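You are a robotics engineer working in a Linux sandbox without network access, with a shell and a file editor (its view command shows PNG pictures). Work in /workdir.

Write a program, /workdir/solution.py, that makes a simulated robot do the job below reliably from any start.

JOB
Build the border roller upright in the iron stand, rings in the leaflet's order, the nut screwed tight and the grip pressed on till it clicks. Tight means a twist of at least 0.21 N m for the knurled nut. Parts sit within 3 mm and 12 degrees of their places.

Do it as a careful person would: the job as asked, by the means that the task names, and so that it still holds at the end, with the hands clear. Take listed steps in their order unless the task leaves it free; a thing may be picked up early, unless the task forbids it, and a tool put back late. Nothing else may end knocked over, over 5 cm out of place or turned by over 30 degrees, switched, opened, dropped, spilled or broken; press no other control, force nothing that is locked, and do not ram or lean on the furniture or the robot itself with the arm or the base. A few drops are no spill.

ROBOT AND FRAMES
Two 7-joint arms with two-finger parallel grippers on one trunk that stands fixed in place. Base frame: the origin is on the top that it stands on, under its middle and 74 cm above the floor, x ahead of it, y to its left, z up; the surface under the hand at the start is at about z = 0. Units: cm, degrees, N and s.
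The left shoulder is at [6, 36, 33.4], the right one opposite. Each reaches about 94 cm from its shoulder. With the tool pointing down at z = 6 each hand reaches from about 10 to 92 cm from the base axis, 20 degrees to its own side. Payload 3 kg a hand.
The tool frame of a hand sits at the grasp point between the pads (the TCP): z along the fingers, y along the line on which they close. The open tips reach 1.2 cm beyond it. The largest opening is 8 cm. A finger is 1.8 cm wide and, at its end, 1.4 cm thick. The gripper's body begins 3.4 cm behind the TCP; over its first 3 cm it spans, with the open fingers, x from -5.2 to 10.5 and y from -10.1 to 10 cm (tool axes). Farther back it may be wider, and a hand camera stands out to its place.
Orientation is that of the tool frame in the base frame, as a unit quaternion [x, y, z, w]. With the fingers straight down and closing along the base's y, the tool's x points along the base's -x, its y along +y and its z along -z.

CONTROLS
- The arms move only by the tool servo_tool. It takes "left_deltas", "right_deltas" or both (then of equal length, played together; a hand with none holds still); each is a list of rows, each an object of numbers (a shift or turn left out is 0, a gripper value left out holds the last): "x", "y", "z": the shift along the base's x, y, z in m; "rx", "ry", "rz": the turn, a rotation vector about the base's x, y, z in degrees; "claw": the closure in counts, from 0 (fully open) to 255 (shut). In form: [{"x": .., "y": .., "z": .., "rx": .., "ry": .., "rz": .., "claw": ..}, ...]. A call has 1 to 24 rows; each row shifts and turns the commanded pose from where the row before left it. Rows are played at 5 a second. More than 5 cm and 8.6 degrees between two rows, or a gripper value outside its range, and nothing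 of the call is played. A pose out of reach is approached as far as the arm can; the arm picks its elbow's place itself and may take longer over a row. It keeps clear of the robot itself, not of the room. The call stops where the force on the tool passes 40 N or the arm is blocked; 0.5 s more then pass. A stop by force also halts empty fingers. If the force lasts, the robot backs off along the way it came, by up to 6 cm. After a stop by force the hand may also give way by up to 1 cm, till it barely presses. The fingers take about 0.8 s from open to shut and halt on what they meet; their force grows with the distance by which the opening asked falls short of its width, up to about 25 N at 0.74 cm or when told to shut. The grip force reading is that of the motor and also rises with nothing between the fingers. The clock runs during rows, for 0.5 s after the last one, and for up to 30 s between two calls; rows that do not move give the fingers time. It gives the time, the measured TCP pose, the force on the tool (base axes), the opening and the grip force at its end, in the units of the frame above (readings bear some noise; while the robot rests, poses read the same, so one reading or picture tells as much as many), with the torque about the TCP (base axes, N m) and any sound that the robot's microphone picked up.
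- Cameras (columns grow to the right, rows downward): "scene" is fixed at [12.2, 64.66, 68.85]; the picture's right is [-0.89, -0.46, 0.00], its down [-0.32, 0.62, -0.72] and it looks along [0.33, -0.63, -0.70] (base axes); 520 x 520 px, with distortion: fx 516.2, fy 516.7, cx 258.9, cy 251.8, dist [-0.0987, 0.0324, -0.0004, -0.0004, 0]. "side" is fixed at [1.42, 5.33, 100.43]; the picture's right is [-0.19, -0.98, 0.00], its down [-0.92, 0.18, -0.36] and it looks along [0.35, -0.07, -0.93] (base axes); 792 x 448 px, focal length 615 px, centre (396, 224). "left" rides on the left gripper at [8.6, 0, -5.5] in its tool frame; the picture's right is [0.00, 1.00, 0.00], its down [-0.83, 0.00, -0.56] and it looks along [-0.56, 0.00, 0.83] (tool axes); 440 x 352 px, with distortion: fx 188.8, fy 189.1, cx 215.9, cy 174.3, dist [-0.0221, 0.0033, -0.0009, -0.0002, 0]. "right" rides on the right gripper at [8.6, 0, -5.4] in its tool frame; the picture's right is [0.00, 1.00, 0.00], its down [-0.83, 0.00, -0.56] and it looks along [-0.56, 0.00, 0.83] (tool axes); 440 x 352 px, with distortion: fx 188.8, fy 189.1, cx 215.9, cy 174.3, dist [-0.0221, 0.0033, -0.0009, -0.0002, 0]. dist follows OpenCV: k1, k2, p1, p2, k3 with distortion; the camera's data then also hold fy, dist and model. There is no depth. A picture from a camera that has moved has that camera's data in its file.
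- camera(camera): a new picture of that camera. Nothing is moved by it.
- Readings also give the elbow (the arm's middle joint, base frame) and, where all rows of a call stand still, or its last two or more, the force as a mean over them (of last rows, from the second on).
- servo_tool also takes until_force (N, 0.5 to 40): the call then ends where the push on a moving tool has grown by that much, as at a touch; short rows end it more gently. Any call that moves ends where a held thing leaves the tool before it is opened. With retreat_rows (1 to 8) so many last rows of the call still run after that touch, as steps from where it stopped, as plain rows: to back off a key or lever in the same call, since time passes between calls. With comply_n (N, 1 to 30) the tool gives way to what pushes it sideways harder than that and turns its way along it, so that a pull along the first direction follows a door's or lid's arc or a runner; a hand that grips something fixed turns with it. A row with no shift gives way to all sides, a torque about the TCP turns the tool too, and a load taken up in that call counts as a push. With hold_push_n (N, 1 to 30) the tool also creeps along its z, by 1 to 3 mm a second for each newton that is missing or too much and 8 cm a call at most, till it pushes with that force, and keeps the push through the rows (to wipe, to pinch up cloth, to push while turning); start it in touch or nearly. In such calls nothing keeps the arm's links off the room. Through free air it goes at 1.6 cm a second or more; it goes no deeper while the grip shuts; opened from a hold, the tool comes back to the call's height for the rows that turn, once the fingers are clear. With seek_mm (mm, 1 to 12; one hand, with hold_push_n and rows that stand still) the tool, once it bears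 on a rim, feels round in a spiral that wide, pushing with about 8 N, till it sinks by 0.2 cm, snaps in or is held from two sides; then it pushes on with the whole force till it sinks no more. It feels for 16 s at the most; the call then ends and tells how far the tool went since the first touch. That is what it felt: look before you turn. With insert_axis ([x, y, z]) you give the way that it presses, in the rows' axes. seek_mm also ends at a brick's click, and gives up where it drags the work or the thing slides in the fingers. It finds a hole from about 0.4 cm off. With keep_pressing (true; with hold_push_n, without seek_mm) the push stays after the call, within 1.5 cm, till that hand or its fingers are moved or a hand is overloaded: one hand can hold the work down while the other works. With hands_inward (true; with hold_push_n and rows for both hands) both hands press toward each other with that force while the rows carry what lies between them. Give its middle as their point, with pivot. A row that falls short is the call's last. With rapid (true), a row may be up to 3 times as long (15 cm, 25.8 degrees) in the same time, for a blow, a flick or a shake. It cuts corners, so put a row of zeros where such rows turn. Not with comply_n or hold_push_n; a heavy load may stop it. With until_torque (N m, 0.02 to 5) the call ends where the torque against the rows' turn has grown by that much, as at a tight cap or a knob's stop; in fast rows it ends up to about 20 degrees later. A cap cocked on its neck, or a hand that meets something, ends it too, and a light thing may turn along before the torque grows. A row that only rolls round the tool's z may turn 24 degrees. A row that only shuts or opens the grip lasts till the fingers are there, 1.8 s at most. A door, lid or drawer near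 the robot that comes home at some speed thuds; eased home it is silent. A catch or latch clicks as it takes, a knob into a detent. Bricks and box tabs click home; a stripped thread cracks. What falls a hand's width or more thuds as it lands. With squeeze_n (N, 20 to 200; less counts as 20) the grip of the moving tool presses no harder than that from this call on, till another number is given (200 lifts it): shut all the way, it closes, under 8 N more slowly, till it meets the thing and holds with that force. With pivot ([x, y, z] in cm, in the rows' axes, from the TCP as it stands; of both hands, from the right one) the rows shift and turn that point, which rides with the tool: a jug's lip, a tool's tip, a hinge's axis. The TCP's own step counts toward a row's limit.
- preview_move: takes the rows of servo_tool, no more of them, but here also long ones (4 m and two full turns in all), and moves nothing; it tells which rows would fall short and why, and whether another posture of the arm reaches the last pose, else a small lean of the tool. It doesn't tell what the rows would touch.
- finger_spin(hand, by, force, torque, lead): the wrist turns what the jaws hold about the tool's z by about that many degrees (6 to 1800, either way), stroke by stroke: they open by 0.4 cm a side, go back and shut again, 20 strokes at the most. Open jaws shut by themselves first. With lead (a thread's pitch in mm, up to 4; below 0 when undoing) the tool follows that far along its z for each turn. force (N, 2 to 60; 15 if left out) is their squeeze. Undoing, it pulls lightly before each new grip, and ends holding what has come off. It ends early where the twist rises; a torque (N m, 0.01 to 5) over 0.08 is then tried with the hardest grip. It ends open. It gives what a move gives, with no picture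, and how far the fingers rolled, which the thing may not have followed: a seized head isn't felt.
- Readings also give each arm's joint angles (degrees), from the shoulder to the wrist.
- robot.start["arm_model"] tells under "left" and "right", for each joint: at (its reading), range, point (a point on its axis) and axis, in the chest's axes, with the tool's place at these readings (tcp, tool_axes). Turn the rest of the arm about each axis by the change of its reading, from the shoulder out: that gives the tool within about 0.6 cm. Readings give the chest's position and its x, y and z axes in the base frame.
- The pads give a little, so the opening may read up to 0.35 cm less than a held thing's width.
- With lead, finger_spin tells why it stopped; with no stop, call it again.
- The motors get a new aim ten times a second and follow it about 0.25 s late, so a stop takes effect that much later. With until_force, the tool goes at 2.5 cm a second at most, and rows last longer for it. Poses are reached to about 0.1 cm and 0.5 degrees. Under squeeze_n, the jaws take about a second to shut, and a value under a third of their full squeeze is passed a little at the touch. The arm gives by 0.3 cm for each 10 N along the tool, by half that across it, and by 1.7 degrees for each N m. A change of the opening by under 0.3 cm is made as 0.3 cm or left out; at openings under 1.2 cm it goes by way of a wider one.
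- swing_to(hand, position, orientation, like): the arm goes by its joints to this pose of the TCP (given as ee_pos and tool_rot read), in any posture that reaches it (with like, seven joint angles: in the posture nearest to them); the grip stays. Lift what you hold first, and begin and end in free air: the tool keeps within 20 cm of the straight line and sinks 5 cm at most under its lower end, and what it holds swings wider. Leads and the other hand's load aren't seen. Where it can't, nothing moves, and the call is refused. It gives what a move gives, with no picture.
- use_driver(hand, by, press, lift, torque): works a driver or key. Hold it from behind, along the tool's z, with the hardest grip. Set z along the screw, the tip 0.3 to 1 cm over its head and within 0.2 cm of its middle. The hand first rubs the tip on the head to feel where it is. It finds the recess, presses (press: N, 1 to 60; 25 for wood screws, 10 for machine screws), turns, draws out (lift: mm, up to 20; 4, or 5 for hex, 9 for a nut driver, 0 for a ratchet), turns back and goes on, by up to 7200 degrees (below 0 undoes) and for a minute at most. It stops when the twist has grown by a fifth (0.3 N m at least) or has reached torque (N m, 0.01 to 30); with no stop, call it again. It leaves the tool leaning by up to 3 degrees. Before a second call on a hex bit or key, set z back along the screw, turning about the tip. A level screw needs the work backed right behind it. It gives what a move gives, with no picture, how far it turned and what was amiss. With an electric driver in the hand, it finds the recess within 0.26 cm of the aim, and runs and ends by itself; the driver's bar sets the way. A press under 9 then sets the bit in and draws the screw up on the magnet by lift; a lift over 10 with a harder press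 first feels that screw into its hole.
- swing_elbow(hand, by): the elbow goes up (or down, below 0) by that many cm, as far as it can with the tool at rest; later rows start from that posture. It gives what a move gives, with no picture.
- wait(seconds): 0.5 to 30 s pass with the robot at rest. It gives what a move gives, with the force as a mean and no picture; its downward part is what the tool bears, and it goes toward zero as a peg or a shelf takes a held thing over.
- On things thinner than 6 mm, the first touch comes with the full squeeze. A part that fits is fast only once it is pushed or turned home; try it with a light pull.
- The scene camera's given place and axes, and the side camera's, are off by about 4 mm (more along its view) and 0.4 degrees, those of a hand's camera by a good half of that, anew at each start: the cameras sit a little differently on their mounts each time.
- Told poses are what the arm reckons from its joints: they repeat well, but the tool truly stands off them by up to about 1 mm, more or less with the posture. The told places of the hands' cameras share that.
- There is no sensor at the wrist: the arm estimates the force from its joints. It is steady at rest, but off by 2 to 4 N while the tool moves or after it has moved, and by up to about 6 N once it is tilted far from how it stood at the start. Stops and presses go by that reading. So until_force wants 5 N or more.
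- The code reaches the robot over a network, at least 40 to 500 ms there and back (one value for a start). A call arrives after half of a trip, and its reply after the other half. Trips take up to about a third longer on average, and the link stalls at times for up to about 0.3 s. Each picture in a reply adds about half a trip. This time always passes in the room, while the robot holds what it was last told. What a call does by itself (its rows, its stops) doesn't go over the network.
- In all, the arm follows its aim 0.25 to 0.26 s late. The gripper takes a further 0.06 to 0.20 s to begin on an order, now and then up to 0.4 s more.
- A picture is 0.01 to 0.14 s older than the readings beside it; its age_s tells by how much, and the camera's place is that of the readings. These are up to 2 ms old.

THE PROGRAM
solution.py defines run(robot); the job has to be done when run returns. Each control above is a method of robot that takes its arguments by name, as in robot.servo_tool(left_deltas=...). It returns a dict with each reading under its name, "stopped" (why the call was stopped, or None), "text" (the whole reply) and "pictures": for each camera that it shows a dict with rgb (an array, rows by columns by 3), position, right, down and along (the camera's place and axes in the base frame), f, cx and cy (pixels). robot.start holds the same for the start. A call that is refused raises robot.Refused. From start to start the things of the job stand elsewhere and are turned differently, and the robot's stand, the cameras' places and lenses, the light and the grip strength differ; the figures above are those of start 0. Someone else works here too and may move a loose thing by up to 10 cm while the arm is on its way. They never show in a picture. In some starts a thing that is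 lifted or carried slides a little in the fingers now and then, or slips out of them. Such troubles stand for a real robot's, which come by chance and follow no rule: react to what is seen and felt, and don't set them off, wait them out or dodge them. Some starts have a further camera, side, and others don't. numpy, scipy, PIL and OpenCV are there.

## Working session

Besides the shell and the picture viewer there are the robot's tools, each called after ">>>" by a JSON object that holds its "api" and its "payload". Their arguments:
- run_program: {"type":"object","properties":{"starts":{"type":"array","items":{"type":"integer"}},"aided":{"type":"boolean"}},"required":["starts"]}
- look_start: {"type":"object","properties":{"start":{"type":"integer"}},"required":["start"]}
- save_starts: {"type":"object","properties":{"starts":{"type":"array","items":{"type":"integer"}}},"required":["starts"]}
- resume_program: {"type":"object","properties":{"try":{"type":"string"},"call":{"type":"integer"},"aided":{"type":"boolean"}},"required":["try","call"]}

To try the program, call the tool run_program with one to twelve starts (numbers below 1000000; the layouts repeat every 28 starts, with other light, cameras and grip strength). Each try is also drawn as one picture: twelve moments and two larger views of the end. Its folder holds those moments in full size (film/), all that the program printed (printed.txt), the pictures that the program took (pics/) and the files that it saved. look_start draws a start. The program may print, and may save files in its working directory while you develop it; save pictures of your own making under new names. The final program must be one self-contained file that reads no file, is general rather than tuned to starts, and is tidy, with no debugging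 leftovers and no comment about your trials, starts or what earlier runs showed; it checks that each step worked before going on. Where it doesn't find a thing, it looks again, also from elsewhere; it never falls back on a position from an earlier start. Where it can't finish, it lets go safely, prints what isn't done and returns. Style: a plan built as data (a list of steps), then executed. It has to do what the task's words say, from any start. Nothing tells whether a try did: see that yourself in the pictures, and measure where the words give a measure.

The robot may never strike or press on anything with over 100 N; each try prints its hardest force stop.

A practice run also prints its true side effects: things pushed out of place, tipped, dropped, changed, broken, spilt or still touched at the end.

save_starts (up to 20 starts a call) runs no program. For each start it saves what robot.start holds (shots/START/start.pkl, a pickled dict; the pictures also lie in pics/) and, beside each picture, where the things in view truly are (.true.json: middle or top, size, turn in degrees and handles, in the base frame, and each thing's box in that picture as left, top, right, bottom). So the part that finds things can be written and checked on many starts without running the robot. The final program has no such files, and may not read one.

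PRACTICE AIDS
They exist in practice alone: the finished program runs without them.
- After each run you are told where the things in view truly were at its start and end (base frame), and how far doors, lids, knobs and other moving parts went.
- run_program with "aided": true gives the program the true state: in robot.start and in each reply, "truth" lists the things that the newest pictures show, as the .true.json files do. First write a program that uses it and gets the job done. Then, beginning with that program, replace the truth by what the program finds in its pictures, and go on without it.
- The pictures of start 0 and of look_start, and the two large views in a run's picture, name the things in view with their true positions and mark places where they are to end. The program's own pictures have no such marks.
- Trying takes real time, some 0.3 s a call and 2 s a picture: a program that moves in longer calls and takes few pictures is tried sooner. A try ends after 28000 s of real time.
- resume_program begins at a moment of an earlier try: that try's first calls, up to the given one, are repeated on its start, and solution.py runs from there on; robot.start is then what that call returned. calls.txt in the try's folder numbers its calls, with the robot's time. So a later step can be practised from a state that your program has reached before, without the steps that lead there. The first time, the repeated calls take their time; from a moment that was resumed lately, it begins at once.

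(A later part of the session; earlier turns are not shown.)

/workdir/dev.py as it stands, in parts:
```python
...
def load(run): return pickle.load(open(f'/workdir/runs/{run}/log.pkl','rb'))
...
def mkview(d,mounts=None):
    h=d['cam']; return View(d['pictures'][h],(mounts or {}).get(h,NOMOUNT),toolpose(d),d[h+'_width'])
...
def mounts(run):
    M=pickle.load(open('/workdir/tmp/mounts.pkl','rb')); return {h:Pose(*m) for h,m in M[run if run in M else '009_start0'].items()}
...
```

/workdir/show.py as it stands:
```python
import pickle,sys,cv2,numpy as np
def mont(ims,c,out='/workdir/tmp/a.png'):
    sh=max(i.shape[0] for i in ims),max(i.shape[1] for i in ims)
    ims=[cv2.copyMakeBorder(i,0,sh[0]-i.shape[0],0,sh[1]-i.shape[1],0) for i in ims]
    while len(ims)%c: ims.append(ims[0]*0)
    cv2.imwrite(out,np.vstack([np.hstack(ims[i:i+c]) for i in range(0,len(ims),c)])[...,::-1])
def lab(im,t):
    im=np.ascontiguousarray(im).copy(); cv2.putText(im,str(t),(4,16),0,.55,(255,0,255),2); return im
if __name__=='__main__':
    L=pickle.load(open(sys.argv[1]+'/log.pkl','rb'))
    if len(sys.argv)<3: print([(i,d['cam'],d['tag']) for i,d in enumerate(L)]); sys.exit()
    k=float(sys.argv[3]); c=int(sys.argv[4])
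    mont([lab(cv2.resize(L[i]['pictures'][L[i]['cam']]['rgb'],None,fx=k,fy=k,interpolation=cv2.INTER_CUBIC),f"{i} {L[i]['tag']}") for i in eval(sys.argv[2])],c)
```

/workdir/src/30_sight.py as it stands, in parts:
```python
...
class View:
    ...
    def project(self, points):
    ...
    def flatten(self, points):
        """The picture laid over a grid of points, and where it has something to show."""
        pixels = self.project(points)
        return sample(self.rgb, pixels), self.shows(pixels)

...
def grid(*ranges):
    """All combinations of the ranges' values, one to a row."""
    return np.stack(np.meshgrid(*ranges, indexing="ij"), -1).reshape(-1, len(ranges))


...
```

```bash
cd /workdir && cat src/35_find.py; cat src/dev_rec.py; cat dev.py
```

```text
# ---------------------------------------------------------------- finding the parts

TINTS = {"red": (0.85, -0.22), "yellow": (0.22, -1.1), "green": (-0.52, -0.41), "blue": (-0.33, 0.39), "purple": (0.38, 0.48),
         "board": (0.15, -0.31), "grey": (0.0, 0.0), "pale wood": (0.1, -0.25), "dark wood": (0.33, -0.48), "brass": (0.22, -0.8)}
RING_COLOURS = ("red", "yellow", "green", "blue", "purple")
SCAN_YAWS = {"ring": range(0, 90, 22), "flange": [0], "spacer": [0], "nut": [0], "stand": range(0, 90, 4),
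             "grip": range(0, 360, 10), "spindle": range(0, 360, 3)}
LEAST_SCORE = {"ring": 0.58, "flange": 0.52, "spacer": 0.52, "nut": 0.5, "stand": 0.5, "grip": 0.4, "spindle": 0.48}


def kind_of(name):
    return "ring" if name in RING_COLOURS else name


@dataclass(eq=False)
class Part:
    """name is the kind, or the colour of a ring."""
    kind: str
    name: str
    pose: Pose
    score: float = 0.0

    @property
    def shape(self):
        return SHAPES[self.kind]

    @property
    def middle(self):
        return self.pose.apply(Z * self.shape[-1].high / 2)

    def balls(self):
        """Centres, in the part's frame, and radii of balls that roughly fill it."""
        if self.kind in DISCS:
            return np.array([(0, 0, self.shape[0].high / 2, self.shape[0].size)])
        return np.array([(0, 0, z, 1.4) for z in np.arange(1, self.shape[-1].high, 2.0)])

    def overlaps(self, other):
        mine, theirs = (part.pose.apply(part.balls()[:, :3])[:, :2] for part in (self, other))
        return np.linalg.norm(mine[:, None] - theirs, axis=2).min() < 0.7 * (self.balls()[0, 3] + other.balls()[0, 3])

    def cylinders(self):
        """Upright cylinders that cover it, as the room takes them."""
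        if self.kind == "stand":
            corners = self.pose.apply(grid([-3, 3], [-3, 3], [PLATE_TOP]))
            return [(x, y, 3.3, z) for x, y, z in corners] + [(*self.pose.pos[:2], 3.3, self.pose.pos[2] + BOSS_TOP)]
        rise = self.shape[0].high / 2 + self.shape[0].size * np.sin(np.radians(self.pose.tilt)) if self.kind in DISCS else 1.4
        return [(x, y, ball[3], z + rise) for ball, (x, y, z) in zip(self.balls(), self.pose.apply(self.balls()[:, :3]))]


def resting(kind, middle, yaw, ground=BOARD_TOP):
    """The pose of a part that lies with its middle over that point."""
    if kind not in ("spindle", "grip"):
        return upright([*middle[:2], ground], yaw)
    rot = turn(Z * yaw) @ turn(Y * 90)
    height = 1.6 if kind == "spindle" else 1.3
    return Pose(np.array([*middle[:2], ground + height]) - rot[:, 2] * SHAPES[kind][-1].high / 2, rot)


def scan(view, kind, low, high, keep, step=0.2):
    """The places between two corners where a part seen from above best matches the view: (score, middle, yaw)."""
    height = {"spindle": 2.5, "grip": 1.8}.get(kind, 1.4)
    rim = int(np.ceil(max(SHAPES[kind][-1].high / 2, 1.5 * SHAPES[kind][0].size) / step)) + 2
    xs, ys = (np.arange(a - rim * step, b + rim * step, step) for a, b in zip(low, high))
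    image, shown = view.flatten(grid(xs, ys, [height]).reshape(len(xs), len(ys), 3))
    tensor, shown = edge_tensor(image), ndimage.binary_erosion(shown, iterations=2)
    ways = np.arange(0, 180, 15)
    maps = [(200 * np.where(shown, credit(edge_strength(tensor, (turn(Z * way) @ X)[1::-1])), 0.1)).astype(np.uint16) for way in ways]
    rows, columns = len(xs) - 2 * rim, len(ys) - 2 * rim
    pose = resting(kind, np.zeros(2), 0)
    points, tangents = visible_edges(SHAPES[kind], pose.inverse().apply(500 * Z), 0.0005)
    chosen = np.flatnonzero((np.abs(pose.apply(points)[:, 2] - height) < 1.2) & (np.abs(tangents @ pose.rot[2]) < 0.5))
    chosen = chosen[::len(chosen) // 70 + 1]
    best, best_yaw = np.zeros((rows, columns), np.uint16), np.zeros((rows, columns), np.int16)
    for yaw in SCAN_YAWS[kind]:
        pose = resting(kind, np.zeros(2), yaw)
        cells = (pose.apply(points[chosen])[:, :2] / step).round().astype(int) + rim
        bins = np.round((heading(pose.rot @ tangents[chosen].T) + 90) / 15).astype(int) % len(ways)
        total = np.zeros_like(best)
        for (i, j), way in zip(cells, bins):
            total += maps[way][i:i + rows, j:j + columns]
        best_yaw[total > best] = yaw
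        best = np.maximum(best, total)
    peaks = np.argwhere((best == cv2.dilate(best, np.ones((13, 13), np.uint8))) & (best > 0.3 * 200 * len(chosen)))
    found = [(best[i, j] / 200 / len(chosen), np.array([xs[i + rim], ys[j + rim]]), best_yaw[i, j]) for i, j in peaks]
    return sorted(found, key=lambda entry: -entry[0])[:keep]


def tint(colours, white=np.ones(3)):
    """Logarithms of red over green and of blue over green."""
    logs = np.log((np.asarray(colours, float) + 8) / white)
    return logs[..., ::2] - logs[..., 1:2]


def patches(kind):
    """Where a part's own colours show: points in its frame, the tints that they may have, and the tolerance."""
    def along(low, high):
        return np.outer(np.linspace(low, high, 12), Z)

    def face(radius):
        return turn(np.outer(np.arange(0, 360, 30), Z)) @ (radius * X) + SHAPES[kind][0].high * Z

    if kind == "spindle":
        return [(along(9, 17), ["grey"], 0.3), (along(0.5, 6.5), ["dark wood"], 0.22)]
    if kind == "grip":
        return [(along(2.7, 5.1), ["dark wood"], 0.22), (grid([-0.55, 0.55], [-0.55, 0.55], [0.4, 0.9, 1.4]), ["brass"], 0.5)]
    return [{"stand": (face(4.5), ["grey"], 0.25), "ring": (face(1.6), RING_COLOURS, 0.5), "flange": (face(1.55), ["grey"], 0.22),
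             "spacer": (face(1.35), ["pale wood"], 0.25), "nut": (face(1.0), ["brass"], 0.5)}[kind]]


def colour_match(kind, pose, view):
    """How like the part's colours those at the pose are, 0 to 1, and the part's name; None if too little shows."""
    likeness, name = 1.0, kind
    for points, tints, slack in patches(kind):
        colours = view.colours(pose.apply(points))
        if len(colours) < 7:
            return None
        colour = np.median(colours, axis=0)
        miss, nearest = min((np.linalg.norm(tint(colour, view.white) - TINTS[name]), name) for name in tints)
        glaring = np.median(colour) > 235 and kind != "ring"
        likeness *= max(0.9 * glaring, 1 / (1 + (miss / slack) ** 4))
        name = nearest if kind == "ring" else kind
    return likeness, name


def judge(kind, pose, views):
    """The part at that pose, scored by its edges and its colours in the two best views."""
    matches = [(view, colour_match(kind, pose, view)) for view in views]
    entries = sorted(((agreement(SHAPES[kind], [pose], [view])[0] * match[0], match[1]) for view, match in matches if match))[-2:]
    return Part(kind, entries[-1][1], pose, np.mean([score for score, _ in entries])) if entries else Part(kind, kind, pose)


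def pivoted_fit(shape, guess, height, views, shift, twist, axes=np.eye(3), reach=4.0, shifts=None, twists=None):
    """A fit that turns the shape about the point at that height on its axis, after a search if one is given."""
    shape, pose = [solid.raised(-height) for solid in shape], guess.backed(-height)
    if shifts is not None:
        pose = best_of(shape, pose, views, shifts @ axes.T, (np.zeros((1, 3)) if twists is None else twists) @ axes.T)
    return fit(shape, pose, views, shift, twist, axes, reach).backed(height)


def fit_lying(kind, guess, views, slack=0.5):
    """The pose of a loose part, from a rough guess."""
    shape = SHAPES[kind]
    if kind == "stand":
        return fit(shape, guess, views, (slack, slack, 0.05), (0, 0, 5))
    if kind not in DISCS:
        axes = np.array([unit(np.cross(guess.axis, Z)), unit(guess.axis * [1, 1, 0]), Z]).T
        return pivoted_fit(shape, guess, shape[-1].high / 2, views, (slack, slack, 0.2), (2, 3 * (kind == "spindle"), 6), axes)
    pose = fit(shape, guess, views, (slack, slack, 0.2), (6, 6, 0), reach=4)
    if kind == "ring":
        pose = best_of(shape, pose, views, twists=np.outer(span(42, 6), pose.axis))
        pose = fit(shape, pose, views, 0.1, (3, 3, 6), reach=2)
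    return pose


def detect(views, wanted, low, high, ground, known=()):
    """The best-matching parts between two corners, no more of each name than wanted, apart from the known ones.

    ground gives the height of the surface at a point, or None where no part can lie."""
    candidates = []
    for kind in sorted({kind_of(name) for name in wanted}):
        count = sum(kind_of(name) == kind for name in wanted)
        spots = [(*spot, view) for view in views for spot in scan(view, kind, low, high, count + 9)]
        guesses = [(judge(kind, resting(kind, middle, yaw, ground(middle)), [view]), view)
                   for _, middle, yaw, view in spots if ground(middle) is not None]
        tried = []
        for guess, view in sorted(guesses, key=lambda entry: -entry[0].score):
            if len(tried) < count + 6 and all(np.linalg.norm(guess.middle - other) > 1.5 for other in tried):
                tried.append(guess.middle)
                pose = fit_lying(kind, guess.pose, [view])
                scores = [judge(kind, pose, [other]).score for other in views]
                good = [other for other, score in zip(views, scores) if score >= 0.6 * max(scores)]
                candidates.append(judge(kind, fit_lying(kind, pose, good, 0.2), views))
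    found, missing = [], list(wanted)
    for part in sorted(candidates, key=lambda part: LEAST_SCORE[part.kind] - part.score):
        if part.name in missing and part.score > LEAST_SCORE[part.kind] and not any(part.overlaps(other) for other in [*known, *found]):
            missing.remove(part.name)
            found.append(part)
    detect.candidates = candidates
    return found


def find_board(views, near):
    """The board, which lies under the given point with its length across the robot's front."""
    shape, pose = SHAPES["board"], upright([*near[:2], BOARD_TOP])
    pose = best_of(shape, pose, views, np.outer(span(12, 0.25), X), np.outer(span(5, 0.5), Z))
    pose = best_of(shape, pose, views, np.outer(span(30, 0.25), pose.rot[:, 1]))
    return fit(shape, pose, views, (0.5, 0.5, 0), (0, 0, 1))


def find_leaflet(views, board):
    """The sheet that leans behind the board, with x to the reader's right and y up the page."""
    rot = board.rot @ turn(-90 * Z) @ turn(X * (90 - LEAFLET_LEAN))
    foot = board.apply([BOARD_DEPTH / 2 + 4, 0, LEAFLET_LEDGE - BOARD_TOP])
    shape, guess = SHAPES["leaflet"], Pose(foot + rot[:, 1] * LEAFLET_HEIGHT / 2, rot)
    pose = best_of(shape, guess, views, grid(span(4, 0.3), span(16, 0.3), [0]), np.outer(span(3, 1), Z))
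    return fit(shape, pose, views, (0.5, 0.5, 0.2), (0.5, 0.5, 2))


def read_order(view, sheet):
    """The rings' colours in the order of the leaflet's steps 4 to 8, and how far the next best reading lags behind."""
    costs = []
    for step in range(3, 8):
        corner = np.array([-10.05 + 10.05 * (step % 4), 11.75 - 8.75 * (step // 4), 0])
        tints = []
        for offset in ([-1.05, -0.9, 0], [-5.05, -5.45, 0]):
            paper = view.colours(sheet.apply(corner + offset + grid(span(2, 0.2), span(1.2, 0.2), [0])))
            ring = view.colours(sheet.apply(corner + offset + grid(span(0.9, 0.1), span(0.6, 0.1), [0])))
            if len(ring) < 200:
                return None, 0.0
            shades = tint(ring, np.median(paper[paper.sum(axis=1) >= np.percentile(paper.sum(axis=1), 60)], axis=0) + 8)
            tints.append(shades[np.argsort(np.linalg.norm(shades, axis=1))[-len(ring) // 4:]].mean(axis=0))
        costs.append([1 - unit(np.mean(tints, axis=0)) @ unit(TINTS[colour]) for colour in RING_COLOURS])
    readings = sorted((np.array(costs)[range(5), order].sum(), order) for order in permutations(range(5)))
    read_order.costs = readings[0][0]
    return [RING_COLOURS[i] for i in readings[0][1]], readings[1][0] - 2 * readings[0][0]


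def fit_held(kind, expected, view):
    """Where a part sits in the hand, and the fit's score. It may have slid or swung between the pads."""
    shape, tool = SHAPES[kind], view.tool
    guess, height = tool @ expected, float(expected.inverse().pos[2].clip(0, SHAPES[kind][-1].high))
    search = {"shifts": grid(span(1.2, 0.15), [0], span(0.9, 0.15)), "twists": np.outer(span(24, 4 if kind == "spindle" else 6), Y)}
    poses = [pivoted_fit(shape, guess, height, [view], (0.15, 0.04, 0.12), (0.7, 3, 0.7), tool.rot, **extra) for extra in ({}, search)]
    scores = [agreement(shape, [pose], [view])[0] for pose in poses]
    pose = poses[int(scores[1] > scores[0] + 0.03)]
    if kind == "ring":
        turned = best_of(shape, pose, [view], twists=np.outer(span(42, 3), pose.axis))
        gain = np.diff(agreement(shape, [pose], [view]).tolist() + agreement(shape, [turned], [view]).tolist())
        pose = turned if gain > 0.02 else pose
    return tool.inverse() @ pose, max(scores)


def tower_shape(layers):
    """The spindle with the parts on it, given as (kind, height over its foot)."""
    return SHAPES["spindle"] + tuple(replace(solid, bore=0.0).raised(height) for kind, height in layers for solid in SHAPES[kind])


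def fit_tower(layers, guess, views, slack=0.15):
    """The standing spindle's pose, taken mostly from its upper end, and the fit's score."""
    shape = [solid for solid in tower_shape(layers[-2:]) if solid.high > 7.1]
    search = {"shifts": grid(span(slack * 2, 0.1), span(slack * 2, 0.1), [0])}
    pose = pivoted_fit(shape, guess, SPINDLE_LENGTH - 1, views, (slack, slack, 0.04), (0.4, 0.4, 1), reach=3, **search)
    return pose, agreement(shape, [pose], views)[0]


def height_on_spindle(kind, name, spindle, lowest, views):
    """How high over the spindle's foot a threaded part sits, and the match's score."""
    shape = [replace(solid, bore=0.0) for solid in SHAPES[kind]]
    heights = np.arange(lowest - 0.6, SPINDLE_LENGTH + 0.5, 0.1)
    scores = []
    for chunk in np.array_split(heights, len(heights) // 15 + 1):
        scores += agreement(shape, [spindle.backed(-height) for height in chunk], views).tolist()
    for i, height in enumerate(heights):
        matches = [colour_match(kind, spindle.backed(-height), view) for view in views]
        scores[i] *= max([match[0] * (match[1] == name) for match in matches if match] + [0.3])
    height_on_spindle.curve = heights, np.array(scores)
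    return heights[np.argmax(scores)], max(scores)


import pickle as _pickle, time as _time
class _Rec:
    def __init__(s,robot):
        s._r=robot; s.start=robot.start; s.Refused=robot.Refused; s.log=[]; s.state=dict(robot.start); s.tag=''; s.n=0; s.calls=[]
    def __getattr__(s,name):
        f=getattr(s._r,name)
        def g(**k):
            r=f(**k); s.n+=1; s.state.update(r)
            s.calls.append((s.n,name,k,{a:b for a,b in r.items() if a not in('pictures','truth')}))
            if name=='camera': s.log.append({**s.state,'cam':k['camera'],'tag':s.tag,'call':s.n})
            heard=[l for l in r['text'].split('\n') if l.startswith('heard')]
            if heard or (r.get('stopped') and 'changed by as much' not in r['stopped']): print('   [%d]'%s.n,name,heard,(r.get('stopped') or '')[:150])
            return r
        return g
_run=run
def run(robot):
    rec=_Rec(robot); t=_time.process_time()
    try: _run(rec)
    finally:
        _pickle.dump(rec.log,open('log.pkl','wb')); _pickle.dump(rec.calls,open('calls.pkl','wb')); _pickle.dump(robot.start,open('start.pkl','wb'))
        print('cpu %.0f'%(_time.process_time()-t))
import pickle,glob,time,sys,cv2,numpy as np
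from show import mont,lab
for _f in sorted(glob.glob('/workdir/src/[0-9]*.py')): exec(compile(open(_f).read(),_f,'exec'))
np.set_printoptions(precision=2,suppress=True,linewidth=200)
NOMOUNT=Pose(np.zeros(3))
def load(run): return pickle.load(open(f'/workdir/runs/{run}/log.pkl','rb'))
def toolpose(d,h=None):
    h=h or d['cam']; return Pose(np.array(d[h+'_ee_pos'],float),Rotation.from_quat(d[h+'_tool_rot']).as_matrix())
def mkview(d,mounts=None):
    h=d['cam']; return View(d['pictures'][h],(mounts or {}).get(h,NOMOUNT),toolpose(d),d[h+'_width'])
def truth(d,name): return [t for t in d['truth'] if t['name']==name]
def standpose(t): return upright([*t['centre'][:2],.6],t['yaw'])
def calib(L,hand):
    ds=[d for d in L if d['cam']==hand and d['tag']=='stand']; V=[mkview(d) for d in ds]; g=standpose(truth(ds[0],'iron stand')[0])
    p=fit(SHAPES['stand'],g,V,(.5,.5,.05),(.05,.05,3),reach=7,mount_slack=(.25,.3))
    return V[0].told.inverse()@V[0].camera,p,V
def overlay(v,items,size=None,k=4,centre=None,gamma=.75):
    im=cv2.resize(v.rgb,None,fx=k,fy=k,interpolation=cv2.INTER_CUBIC); im=(255*(im/255.)**gamma).astype(np.uint8); allp=[]
    for (shape,pose),col in zip(items,[(0,255,255),(255,0,255),(0,255,0)]*9):
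        p,_=v.edges(shape,pose)
        if not len(p): continue
        px=(v.project(pose.apply(p))+.5)*k-.5; allp.append(px)
        for q in px.round().astype(int): cv2.circle(im,tuple(map(int,q)),1,col,-1)
    if size:
        c=((v.project(centre)+.5)*k if centre is not None else (allp[0].min(0)+allp[0].max(0))/2 if allp else np.array([220.,176])*k)
        im=cv2.getRectSubPix(im,size,tuple(map(float,c.round())))
    return im
def mounts(run):
    M=pickle.load(open('/workdir/tmp/mounts.pkl','rb')); return {h:Pose(*m) for h,m in M[run if run in M else '009_start0'].items()}
KIND={'metal flange':'flange','wooden spacer':'spacer','knurled nut':'nut','wooden grip':'grip','roller spindle':'spindle','iron stand':'stand'}
def kind(name): return KIND.get(name,'ring' if name.endswith(' ring') else None)
def truepose(t):
    k=kind(t['name']); c=np.array(t['centre'],float)
    if k=='grip' and t['tilt']>45:
        d=turn(Z*t['yaw'])@X; return Pose(c+2.8*d,align(Z,-d))
    if k=='grip': return upright(c-2.8*Z)
    if k=='spindle': return Pose(c+10.5*Y,turn(X*90)) if t['tilt']>45 else upright(c-10.5*Z,t['yaw'])
    if k=='stand': return standpose(t)
    r=turn(-Y*(t['tilt'] if c[2]<3 else 0))@turn(Z*t['yaw']); return Pose(c-r[:,2]*SHAPES[k][0].high/2,r)
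def nearest(d,name,p): return min(truth(d,name),key=lambda t:np.linalg.norm(np.array(t['centre'])-p))
def tune(name,cases,params,rounds=2):
    """cases: (guess,views,shift,twist); params: list of (list of (solid index, field), step)"""
    def ev(shape): return np.mean([agreement(shape,[fit(shape,g,V,a,b,reach=3)],V)[0] for g,V,a,b in cases])
    shape=SHAPES[name]; best=ev(shape)
    for r in range(rounds):
        for fields,step in params:
            for sg in (1,-1):
                while True:
                    s=list(shape)
                    for i,f in fields: s[i]=replace(s[i],**{f:round(getattr(s[i],f)+sg*step/(1+r),3)})
                    v=ev(tuple(s))
                    if v<=best: break
                    best,shape=v,tuple(s)
    print(name,'%.3f'%best,[(s.low,s.high,s.size,s.top_size,s.bore) for s in shape]); return shape
```

```bash
cd /workdir && cat e4.py; echo ------; cat e12.py; echo ------; cat t_survey.py
```

```text
np.set_printoptions(precision=2,suppress=True,linewidth=200)
KIND={'metal flange':'flange','wooden spacer':'spacer','knurled nut':'nut'}
def setup(robot):
    b=Body(robot); T=robot.start['truth']; g={t['name']:t for t in T}
    lf=g['border roller leaflet']; b.room.leaflet=upright([lf['centre'][0]-9.5,lf['centre'][1],0],lf['yaw'])
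    b.room.board=np.array(g['roller spindle']['centre'][:2])-[10.5,25]
    return b,T,g
def pic(b,c,tag):
    b.robot.tag=tag; return b.call('camera',camera=c)
def tru(b,*names): return [(t['name'],t['centre'],t['yaw'],t['tilt']) for t in b.state['truth'] if t['name'] in names]
def run(robot):
    b,T,g=setup(robot)
    for h in HANDS: b.line(h,Pose(b.pose(h).pos*[1,1,0]+[0,0,37],b.pose(h).rot))
    for h in HANDS: b.park(h)
    for h in HANDS:
        for tgt in ([42,30*SIDE[h],0],[40,5*SIDE[h],0],[24,15*SIDE[h],0]):
            b.travel(h,viewing(np.array(tgt,float),38,0,34.3)); pic(b,h,'survey')
        S=np.array(g['iron stand']['centre'])+[0,0,1.9]
        for y,p,d in ((-60,20,16),(0,0,15),(60,20,16),(20,34,24)):
            b.travel(h,viewing(S,d,y-40*SIDE[h],p)); pic(b,h,'stand')
        b.park(h)
    sx,sy,_=g['iron stand']['centre']; syaw=g['iron stand']['yaw']
    P=[t for t in T if t['name'] not in('iron stand','border roller leaflet','roller spindle')]
    tower=[(sx,sy,7,1.6),(sx,sy,3.4,4.4)]
    b.room.things=lambda: tower+[(*u['centre'][:2],max(u['size'])/2,u['foot_top_z'][1]) for u in P]
    sp=np.array(g['roller spindle']['centre']); G=Pose(sp+[0,.5,0],tool_rotation(90))
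    b.set_opening('left',4); b.travel('left',G.backed(10)); pic(b,'left','spindle'); b.line('left',G); b.settle('left',G); b.set_opening('left',0); pic(b,'left','spindle held')
    b.line('left',G.backed(18)); b.load['left']=np.array([(x,0,0,1.4) for x in(-9,-6,-3,4,7,10)])
    U=Pose(np.array([sx,sy,16.]),tool_rotation(90+wrap(syaw,90),90)); b.travel('left',U); b.settle('left',U.shifted(-1.2*Z)); pic(b,'left','spindle held')
    b.line('left',U.shifted(-5*Z),step=.4,until_force=8); print(b.pose('left').pos)
    b.set_opening('left',4); b.load['left']=np.zeros((0,4)); b.line('left',b.pose('left').backed(8)); tower+=[(sx,sy,1.5,9.2),(sx,sy,.9,22.6)]
    top=9.2; last='left'
    for name,pw in (('metal flange',0),('bar ring',35),('wooden spacer',35),('dot ring',18),('wooden spacer',18),('leaf ring',0),('wooden spacer',-18),('diamond ring',-18),('wooden spacer',0),('cross ring',0),('metal flange',35),('knurled nut',0)):
        t=[u for u in P if u['name']==name][0]; P.remove(t); d=DISCS[KIND.get(name,'ring')]
        D=upright([*t['centre'][:2],t['centre'][2]-d.thickness/2],t['yaw'])
        if t['tilt']: D=Pose(D.pos,turn(-Y*t['tilt'])@D.rot)
        best=[]
        for h in HANDS:
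            c=[(y,p) for y in range(-180,180,15) for p in(0,-18,18,35)]; seq=[]
            for y,p in c:
                z=.15+1.2*np.cos(np.radians(p))+.9*abs(np.sin(np.radians(p)))
                G=Pose(D.pos+z*D.axis,align(Z,D.axis)@tool_rotation(y,p)); seq.append([G.backed(7),G.backed(3),G])
            sc=b.rate(h,seq,2*d.radius+1.6)
            best+=[(min(v,2)+(k[1]==pw)-abs(wrap(k[0]+30*SIDE[h]))/300-np.linalg.norm(D.pos-b.arms[h].shoulder)/100-50*abs(s[2].rot[2,1]),v,h,k,s[2]) for v,k,s in zip(sc,c,seq)]
        _,v,h,k,G=max(best,key=lambda e:e[0]); print(name,h,k,'%.1f'%v)
        if h!=last: b.park(last)
        last=h
        b.set_opening(h,2*d.radius+1.6); b.travel(h,G.backed(7)); pic(b,h,'hover '+name); b.line(h,G.backed(1)); b.settle(h,G.backed(1)); b.line(h,G,step=.5); b.settle(h,G)
        H=b.pose(h).inverse()@D
        w=b.set_opening(h,0); pic(b,h,'gripped '+name); b.line(h,b.pose(h).shifted(1.5*Z)); b.line(h,G.backed(7).shifted(1.5*Z)); 
        H=Pose(H.pos*[1,0,1],H.rot)
        opts=[upright([sx,sy,18.2],syaw+90*i)@H.inverse() for i in range(4)]
        sc=b.rate(h,[[o.shifted(11*Z),o] for o in opts],5,things=[])
        O=opts[int(np.argmax([min(v,3)-abs(wrap(heading(-o.rot[:,0]*1-o.axis*0)+35*SIDE[h]))/100 for v,o in zip(sc,opts)]))]
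        b.travel(h,O.shifted(11*Z)); pic(b,h,'above '+name)
        if name=='knurled nut': b.settle(h,O.shifted(5*Z)); pic(b,h,'near nut'); print(h,O.pos,'calls',robot.n); return
        b.line(h,O.shifted(5*Z)); b.settle(h,O.shifted(5*Z)); pic(b,h,'near '+name)
        zz=max(0,top+.15-18.2)
        st=b.line(h,O.shifted(zz*Z),step=.5,until_force=6); print('   w',w,'short',b.pose(h).pos-O.shifted(zz*Z).pos,b.state[h+'_force'],tru(b,name,'roller spindle'))
        b.set_opening(h,2*d.radius+1.2); b.line(h,O.shifted(11*Z)); pic(b,h,'after '+name); top+=d.thickness; print('   ',top-d.thickness/2,tru(b,name))
        tower.append((sx,sy,d.radius,top))
------
np.set_printoptions(precision=2,suppress=True,linewidth=200)
KIND={'metal flange':'flange','wooden spacer':'spacer','knurled nut':'nut'}
def setup(robot):
    b=Body(robot); T=robot.start['truth']; g={t['name']:t for t in T}
    lf=g['border roller leaflet']; b.room.leaflet=upright([lf['centre'][0]-9.5,lf['centre'][1],0],lf['yaw'])
    b.room.board=np.array(g['roller spindle']['centre'][:2])-[10.5,25]
    return b,T,g
def pic(b,c,tag):
    b.robot.tag=tag; return b.call('camera',camera=c)
def tru(b,*names): return [(t['name'],t['centre'],t['yaw'],t['tilt']) for t in b.state['truth'] if t['name'] in names]
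def run(robot):
    b,T,g=setup(robot)
    for h in HANDS: b.line(h,Pose(b.pose(h).pos*[1,1,0]+[0,0,37],b.pose(h).rot))
    for h in HANDS: b.park(h)
    sx,sy,_=g['iron stand']['centre']; S=np.array([sx,sy,4.4])
    P=[t for t in T if t['name'] not in('iron stand','border roller leaflet','roller spindle')]
    sp=np.array(g['roller spindle']['centre'])
    b.room.things=lambda: [(sx,sy,7,1.6),(sx,sy,3.4,4.4)]+[(*u['centre'][:2],max(u['size'])/2,u['foot_top_z'][1]) for u in P]+[(sp[0],sp[1]+k,1.5,3.7) for k in range(-9,10,3)]
    def look(h,pose,tag):
        try: b.travel(h,pose); pic(b,h,tag)
        except Failed as e: print(tag,e)
    lf=np.array(g['border roller leaflet']['centre'])
    for h in HANDS:
        for tgt in ([42,34*SIDE[h],0],[42,10*SIDE[h],0],[26,16*SIDE[h],0]):
            look(h,viewing(np.array(tgt,float),37,0,34.3),'survey')
        look(h,viewing(lf+[6,7*SIDE[h],9],28,0,-25),'leaflet')
        for y,p,d in ((-60,0,16),(0,-10,15),(60,0,16),(20,45,15),(-20,20,24)):
            look(h,viewing(S,d,y-40*SIDE[h],p),'stand')
        if h=='left':
            G=Pose(sp+[0,1.5,0],tool_rotation(90)); look(h,G.backed(16),'spindle'); look(h,G.backed(8),'spindle')
        mine=[t for t in P if (t['centre'][1]>sy)==(h=='left') and (t['name'] in KIND or t['name']=='wooden grip' or t['tilt'])]
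        for t in sorted(mine,key=lambda t:-t['tilt'])[:4]:
            c=[Pose(np.array(t['centre'])+Z,tool_rotation(y,p)) for y in range(-180,180,30) for p in(0,-18,18,35)]
            sc=b.rate(h,[[G.backed(14),G.backed(7)] for G in c],6.4); G=c[int(np.argmax(np.minimum(sc,3)+b.random.random(len(c))))]
            if sc.max()>2: look(h,G.backed(14),'hover '+t['name']); look(h,G.backed(7),'hover '+t['name'])
        b.park(h)
------
from dev import *
WANT=list(RING_COLOURS)+['flange']*2+['spacer']*4+['nut','grip','spindle']
NAME={'bar ring':'blue','dot ring':'red','leaf ring':'green','diamond ring':'yellow','cross ring':'purple'}
for r in sys.argv[1:]:
    L=load(r); st=pickle.load(open(f'runs/{r}/start.pkl','rb'))['truth']; t0=time.time()
    ds=[d for d in L if d['tag']=='survey'][:6]; V=[mkview(d,mounts(r)) for d in ds]
    S=detect(V,['stand'],(15,-35),(60,35),lambda m:.6); print(r,'stand',S[0].pose.pos,'%.2f'%S[0].score,['%.2f'%c.score for c in detect.candidates])
    B=find_board(V,S[0].pose.pos); bc=np.array([t for t in st if t['name']=='roller spindle'][0]['centre'])-[10.5,25,1.6]
    lf=[t for t in st if t['name']=='border roller leaflet'][0]; F=find_leaflet(V,B)
    for d in L:
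        if d['tag']=='leaflet':
            v=mkview(d,mounts(r)); q=pivoted_fit(SHAPES['leaflet'],F,0,[v],.3,1,F.rot,shifts=grid(span(2,.2),span(2,.2),[0])); print('  ',read_order(v,q),'%.2f'%read_order.costs)
    print('  board',B.pos-bc,'%.1f %.2f'%(B.yaw,agreement(SHAPES['board'],[B],V)[0]),'leaflet',F.pos-lf['centre'],'%.1f %.2f'%(F.yaw-lf['yaw'],agreement(SHAPES['leaflet'],[F],V)[0]),'%.1fs'%(time.time()-t0))
    for h in HANDS:
        W=[v for v,d in zip(V,ds) if d['cam']==h]; c=np.median(np.vstack([v.colours(B.apply(grid(span(13,2),span(42,2),[0]))) for v in W]),0)
        for v in W: v.white=(c+8)/np.exp([TINTS['board'][0],0,TINTS['board'][1]])
    ground=lambda m: None if abs(m[1]-B.pos[1])>52 or (abs(m[1]-F.pos[1])<21 and m[0]>F.pos[0]-7) else .6*(np.abs(B.inverse().apply([*m,0])[:2])<[15,44]).all()
    P=detect(V,WANT,(2,-62),(64,56),ground); out=[]
    for t in st:
        k=kind(t['name'])
        if k and k!='stand':
            c=[p for p in P if p.name==NAME.get(t['name'],k)]; tp=truepose(t); m=tp.apply(Z*SHAPES[k][-1].high/2)
            if not c: out.append('MISSING '+k); continue
            p=min(c,key=lambda p:np.linalg.norm(p.middle-m)); out.append('%s %.2f e%.1f'%(p.name[:4],p.score,np.linalg.norm(p.middle-m)))
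    print('  ',' | '.join(out))
    false=[c for c in detect.candidates if c not in P]; 
    print('   rejected:',[(c.name,'%.2f'%c.score,'dup' if min(np.linalg.norm((c.middle-p.middle)[:2]) for p in P)<2.4 else c.middle[:2].round().tolist()) for c in sorted(false,key=lambda c:-c.score)[:0]]+[(c.name,'%.2f'%c.score) for c in sorted(false,key=lambda c:LEAST_SCORE[c.kind]-c.score) if not any(c.overlaps(p) for p in P)][:5],'%.1fs'%(time.time()-t0))
```

```bash
cd /workdir && cat e8.py; echo ------; cat t_hand.py; echo -----; cat lay.py; cat show.py; echo; cat tmp/feas.py
```

```text
np.set_printoptions(precision=2,suppress=True,linewidth=200)
def pic(b,c,tag):
    b.robot.tag=tag; return b.call('camera',camera=c)
def tru(b,*names): return [(t['centre'],t['yaw'],t['tilt']) for t in b.state['truth'] if t['name'] in names]
def run(robot):
    robot.start['arm_model']=_pickle.load(open('/workdir/runs/009_start0/start.pkl','rb'))['arm_model']
    robot.start.update(robot.wait(seconds=.5))
    b=Body(robot); h='right'; N=('wooden grip','roller spindle')
    b.room.leaflet=upright([54.7,-2,0],-90); b.room.board=np.array([37.,-2])
    sx,sy=37.,-2.
    b.line(h,b.pose(h).shifted(8*Z))
    b.room.things=lambda:[(sx,sy,7,1.6),(sx,sy,3.4,4.4),(sx,sy,2.5,20),(sx,sy,1.5,22.6)]
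    for hh,yaw in (('right',-30),('left',30)):
        for p,d in ((0,12),(40,12),(-30,12)):
            try: b.travel(hh,viewing(np.array([sx,sy,21.]),d+2,-yaw,p)); pic(b,hh,'nut on')
            except Failed as e: print(hh,p,e)
        b.park(hh)
    d=np.array([np.cos(np.radians(129)),np.sin(np.radians(129)),0]); c=np.array([35.1,-40.6,1.9])
    # grip frame: origin at the mouth, z toward the dome
    D=Pose(c+2.7*d,np.array([np.cross(Z,d),-Z,-d]).T); D=Pose(D.pos,np.array([np.cross(D.rot[:,1],D.rot[:,2]),D.rot[:,1],D.rot[:,2]]).T)
    best=[]
    for flip in (0,180):
        for p in (-45,-30,-15,0,15,30,45):
            G=Pose(c-1.0*d+.15*Z,tool_rotation(129+flip,p)); v=b.rate(h,[[G.backed(8),G]],4.4)[0]; H=G.inverse()@D
            opts=[upright([sx,sy,23.],y)@H.inverse() for y in range(0,360,15)]
            sc=b.rate(h,[[o.shifted(6*Z),o.shifted(-2*Z)] for o in opts],3,things=[(sx,sy,2.5,20)])
            print(flip,p,'%.1f'%v,np.round(sc,0).astype(int)); best.append((min(v,3)+min(sc.max(),3)-abs(p-(-30 if flip==0 else 30))/100,G,H,opts,sc))
    _,G,H,opts,sc=max(best,key=lambda e:e[0]); O=opts[int(np.argmax([min(v,3)+o.axis[0]*.1+o.axis[1]*.1 for v,o in zip(sc,opts)]))]
    b.set_opening(h,4.4); b.travel(h,G.backed(8)); pic(b,h,'hover grip'); b.line(h,G); b.settle(h,G); print(b.set_opening(h,0)); pic(b,h,'gripped grip'); H2=b.pose(h).inverse()@D
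    b.line(h,G.backed(8)); pic(b,h,'lifted grip'); print(tru(b,*N))
    b.travel(h,O.shifted(6*Z)); pic(b,h,'above grip'); b.line(h,O.shifted(1*Z)); b.settle(h,O.shifted(1*Z)); pic(b,h,'near grip'); print(O.pos,O.axis,tru(b,*N))
    for dd in (16,20,25):
        try: b.travel('left',viewing(np.array([sx,sy,23.]),dd,-80,-35)); pic(b,'left','obs'); break
        except Failed as e: print(e)
    print('calls',robot.n)
    for i in range(2):
        st=b.line(h,O.shifted(-3*Z),step=.3,until_force=5); print(b.pose(h).pos-O.pos,b.state['right_force'],tru(b,*N)); pic(b,'left','obs')
    for f in (8,12,16,20):
        r=b.call('servo_tool',right_deltas=[{'x':0.}]*6,hold_push_n=f,insert_axis=[0,0,-1]); print(f,b.pose(h).pos-O.pos,b.state['right_force'],tru(b,*N)); pic(b,'left','obs')
------
from dev import *
NAME={'bar ring':'blue','dot ring':'red','leaf ring':'green','diamond ring':'yellow','cross ring':'purple'}
L=load('009_start0'); M=mounts('009_start0'); rng=np.random.default_rng(0); W={}
for h in HANDS:
    c=np.median(np.vstack([mkview(d).colours(np.array([37,-2,.6])+grid(span(13,2),span(42,2),[0])) for d in L if d['tag']=='survey' and d['cam']==h]),0); W[h]=(c+8)/np.exp([.15,0,-.31])
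layers=[]; top=7.6; ims=[]; off={'left':np.array([.15,-.04,0]),'right':np.array([-.04,.07,0])}
for d in L:
    tag=d['tag'].split(' ',1); h=d['cam']
    if tag[0] not in('above','after'): continue
    v=mkview(d,M); v.white=W[h]; k=kind(tag[1]); name=NAME.get(tag[1],k); S=upright(np.array([37,-2,1.6])+off[h],-90); t0=time.time()
    if tag[0]=='above':
        t=nearest(d,tag[1],v.tool.pos); E=v.tool.inverse()@truepose(t).shifted(off[h]); out=[]
        for sd in (.1,.5):
            G=Pose(E.pos+rng.normal(0,sd,3)*[1,0,.7],turn(Y*rng.normal(0,sd*20))@E.rot); H,sc=fit_held(k,G,v); out+=[v.tool.rot@(H.pos-E.pos),turn_vector(v.tool.rot@H.rot@E.rot.T@v.tool.rot.T).round(),'%.2f'%sc]
        r=SHAPES[k][0].size+.25; v2=mkview(d,M); v2.cover((v.tool@H).apply(np.vstack([turn(np.outer(range(0,360,30),Z))@(r*X)+z*Z for z in (-.1,1.3)])))
        P,sc=fit_tower(layers,S.shifted(rng.normal(0,.1,3)*[1,1,0]),[v2]); print(name,h,'pitch %.0f'%angle_between(v.tool.axis,-Z),*out,'tower',P.apply(21*Z)-S.apply(21*Z),'%.1f %.2f'%(P.tilt,sc),'%.1fs'%(time.time()-t0))
        ims.append(overlay(v,[(SHAPES[k],v.tool@H)],(390,480),2.2,v.tool.apply([2,0,3])))
        ims[-1]=np.maximum(ims[-1],overlay(v2,[(tower_shape(layers[-2:]),P)],(390,480),2.2,v.tool.apply([2,0,3])))
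    else:
        z,sc=height_on_spindle(k,name,S,top,[v]); hs,cs=height_on_spindle.curve; print('      seat %.2f score %.2f; others: below %.2f above %.2f'%(z-top,sc,cs[hs<top-.35].max(),cs[hs>top+.45].max()))
        layers.append((k,top)); top+=SHAPES[k][0].high
mont([ims[i] for i in (0,1,3,5,6,7,10,11)],4)
-----
import json,glob,pickle,os
import numpy as np
def things(s):
    th={}
    for f in glob.glob(f'/workdir/shots/{s}/pics/*.true.json'):
        for t in json.load(open(f))['things']:
            th[(t['name'],tuple(t['centre']))]=t
    return [t for k,t in sorted(th.items())]
if __name__=='__main__':
  import matplotlib
import pickle,sys,cv2,numpy as np
def mont(ims,c,out='/workdir/tmp/a.png'):
    sh=max(i.shape[0] for i in ims),max(i.shape[1] for i in ims)
    ims=[cv2.copyMakeBorder(i,0,sh[0]-i.shape[0],0,sh[1]-i.shape[1],0) for i in ims]
    while len(ims)%c: ims.append(ims[0]*0)
    cv2.imwrite(out,np.vstack([np.hstack(ims[i:i+c]) for i in range(0,len(ims),c)])[...,::-1])
def lab(im,t):
    im=np.ascontiguousarray(im).copy(); cv2.putText(im,str(t),(4,16),0,.55,(255,0,255),2); return im
if __name__=='__main__':
    L=pickle.load(open(sys.argv[1]+'/log.pkl','rb'))
    if len(sys.argv)<3: print([(i,d['cam'],d['tag']) for i,d in enumerate(L)]); sys.exit()
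    k=float(sys.argv[3]); c=int(sys.argv[4])
    mont([lab(cv2.resize(L[i]['pictures'][L[i]['cam']]['rgb'],None,fx=k,fy=k,interpolation=cv2.INTER_CUBIC),f"{i} {L[i]['tag']}") for i in eval(sys.argv[2])],c)

import sys,time,pickle; sys.path.insert(0,'/workdir')
exec(open('/workdir/src/10_base.py').read()+open('/workdir/src/20_motion.py').read())
from lay import things
class R: pass
KIND={'metal flange':'flange','wooden spacer':'spacer','knurled nut':'nut'}
np.set_printoptions(precision=1,suppress=True)
for s in range(28):
    r=R(); r.start=pickle.load(open(f'/workdir/shots/{s}/start.pkl','rb')); b=Body(r)
    if s==0:
        for h in HANDS:
            p=b.park_pose(h); pl,ro=straight(b.pose(h),p); print(b.arms[h].follow(b.joints(h),pl[None],ro[None])[0][0,-1]); print(b.arms[h].follow(b.parked_joints(h),np.tile(p.pos,(1,3,1)),np.tile(p.rot,(1,3,1,1)))[0][0,-1])
    T=things(s); g={t['name']:t for t in T}
    lf=g['border roller leaflet']; b.room.leaflet=upright([lf['centre'][0]-9.5,lf['centre'][1],0],lf['yaw'])
    b.room.board=np.array(g['roller spindle']['centre'][:2])-[10.5,25]
    sx,sy,_=g['iron stand']['centre']
    P=[t for t in T if t['name'] not in('iron stand','border roller leaflet','roller spindle')]
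    out=[]; t0=time.time()
    for t in P:
        if 'grip' in t['name']: continue
        d=DISCS[KIND.get(t['name'],'ring')]
        th=[(sx,sy,7,1.6),(sx,sy,3.4,4.4),(sx,sy,2.5,20),(sx,sy,.6,22.6)]+[(*u['centre'][:2],max(u['size'])/2,u['foot_top_z'][1]) for u in P if u is not t]
        res={}
        for h in HANDS:
            c=[(y,p) for y in range(-180,180,15) for p in(0,-18,18,35)]
            seq=[]
            for y,p in c:
                z=t['foot_top_z'][0]+.15+1.2*np.cos(np.radians(p))+.9*abs(np.sin(np.radians(p)))
                G=Pose(np.array([*t['centre'][:2],z]),tool_rotation(y,p)); seq.append([G.backed(7),G.backed(3),G])
            sc=b.rate(h,seq,2*d.radius+1.6,things=th)
            for p in(0,-18,18,35): res[h[0],p]=max(v for v,k in zip(sc,c) if k[1]==p)
        b0=max(res['l',0],res['r',0])
        if b0<2: out.append(f"   {t['name']} {t['centre'][:2]} "+' '.join(f'{k[0]}{k[1]}:{v:.1f}' for k,v in res.items() if v>-9))
    print(s,'%.1fs'%(time.time()-t0)); 
    if out: print('\n'.join(out))
```

View /workdir/start0/pics/000_scene.png

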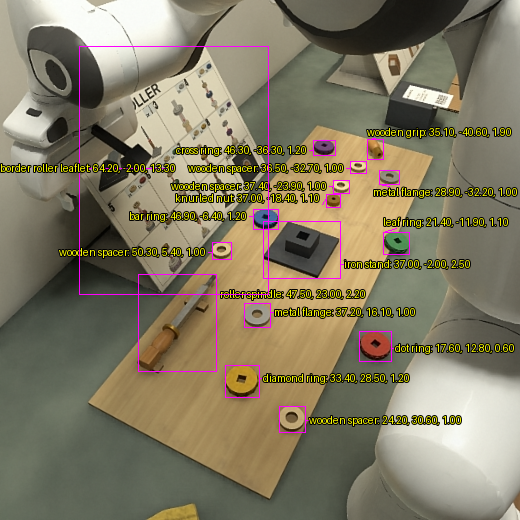

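```bash
cd /workdir && python3 - <<'E'
from dev import *
L=load('009_start0'); M=mounts('009_start0')
print([(i,d['cam'],d['tag']) for i,d in enumerate(L)][:20])
ims=[]
for i in (14,16):
    d=L[i]; v=mkview(d,M); ims.append(cv2.resize(v.rgb,None,fx=1.5,fy=1.5))
# top view of the rests after the spindle is gone
for d in L[17:]:
    v=mkview(d,M); p=v.project(np.array([[47.5,23,1.]]))[0]
    if 40<p[0]<400 and 30<p[1]<250 and len(ims)<4:
        im,_=v.flatten(grid(np.arange(42,53,.04),np.arange(10,36,.04),[1.2]).reshape(275,650,3)); ims.append(im)
mont(ims,2)
E
ls runs; cat runs/015_start0/printed.txt | tail -20; ls runs/015_start0
```

```text
[(0, 'left', 'survey'), (1, 'left', 'survey'), (2, 'left', 'survey'), (3, 'left', 'stand'), (4, 'left', 'stand'), (5, 'left', 'stand'), (6, 'left', 'stand'), (7, 'right', 'survey'), (8, 'right', 'survey'), (9, 'right', 'survey'), (10, 'right', 'stand'), (11, 'right', 'stand'), (12, 'right', 'stand'), (13, 'right', 'stand'), (14, 'left', 'spindle'), (15, 'left', 'spindle held'), (16, 'left', 'spindle held'), (17, 'left', 'hover metal flange'), (18, 'left', 'gripped metal flange'), (19, 'left', 'above metal flange')]
003_start4
004_start0
005_start0
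007_start0
008_start0
009_start0
010_start0
011_start0
012_start0
013_start0
014_start0
015_start0
016_start0
017_start0
018_start0
019_start0
020_start30
020_start37
020_start45
020_start48
020_start52
020_start55
180 -45 -9.0 [-9 -9 -9 -9 -3 -3 -3 -5 -9 -9 -9 -9 -9 -9 -9 -9 -3 -3 -9 -9 -9 -9 -9 -9]
180 -30 -9.0 [-9 -9 -4 -4 -4 -4 -4 -9 -4 -9 -9 -9 -9 -9 -9 -9 -9 -4 -9 -9 -9 -9 -9 -9]
180 -15 -9.0 [-9 -1 -1 -1 -1 -1 -9 -9 -1 -1 -1 -9 -9 -9 -9 -9 -9 -9 -9 -9 -9 -9 -9 -9]
180 0 -9.0 [ 0  2  2  2  2  2  2  2  0  2  2  0 -4 -4 -6 -7 -9 -9 -9 -9 -9 -9 -9 -9]
180 15 1.3 [ 4  4  4  4  4  4  4  4  4  4  4 -1 -5 -5 -6 -6 -5 -2  0 -9 -9 -9 -9 -9]
180 30 -0.3 [-9  5  5  5  5  5  5  5  5  5  5 -3 -7 -7 -7 -8 -6 -3 -1  2 -9 -9 -9 -9]
180 45 -1.7 [ 7  7  7  7  7  7  7  7  7  7  7  4 -8 -7 -7 -6 -5 -2  0  4  4 -9 -9 -9]
2.48
[([37.0, -2.0, 12.1], -93.0, 0), ([36.4, -42.3, 9.6], -11.0, 90)]
[37.   -2.15 26.7 ] [ 0.    0.97 -0.26] [([37.0, -2.0, 12.1], -93.0, 0), ([36.9, -2.0, 26.8], -90.0, 0)]
calls 37
   [38] servo_tool [] stopped in row 12 (right hand): the force on the tool changed by as much as was asked; the commanded pose now lies on the row's line, as far along as 
[-0.05  0.02 -1.72] [-1.1, -0.8, 2.0] [([37.0, -2.0, 12.1], -92.0, 0), ([36.9, -2.0, 24.0], -90.0, 0)]
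   [40] servo_tool ['heard: snap'] stopped in row 2 (right hand): the force on the tool changed by as much as was asked; the commanded pose now lies on the row's line, as far along as t
[-0.04  0.02 -1.83] [0.1, 0.6, -2.0] [([37.0, -2.0, 12.1], -92.0, 0), ([37.0, -2.0, 23.9], -91.0, 0)]
8 [-0.02  0.02 -1.84] [-0.5, 0.2, 7.2] [([37.0, -2.0, 12.1], -92.0, 0), ([37.0, -2.0, 23.9], -91.0, 0)]
12 [-0.01  0.02 -1.84] [-0.5, 0.4, 10.7] [([37.0, -2.0, 12.1], -92.0, 0), ([37.0, -2.0, 23.9], -91.0, 0)]
16 [-0.01  0.02 -1.85] [-0.9, 0.2, 17.5] [([37.0, -2.0, 12.1], -93.0, 0), ([37.0, -2.0, 23.9], -91.0, 0)]
20 [-0.01  0.02 -1.87] [-0.9, 0.3, 20.6] [([37.0, -2.0, 12.1], -93.0, 0), ([37.0, -2.0, 23.9], -91.0, 0)]
cpu 2
calls.pkl
calls.txt
film
film.png
log.pkl
pics
printed.txt
solution.py
start.pkl
```

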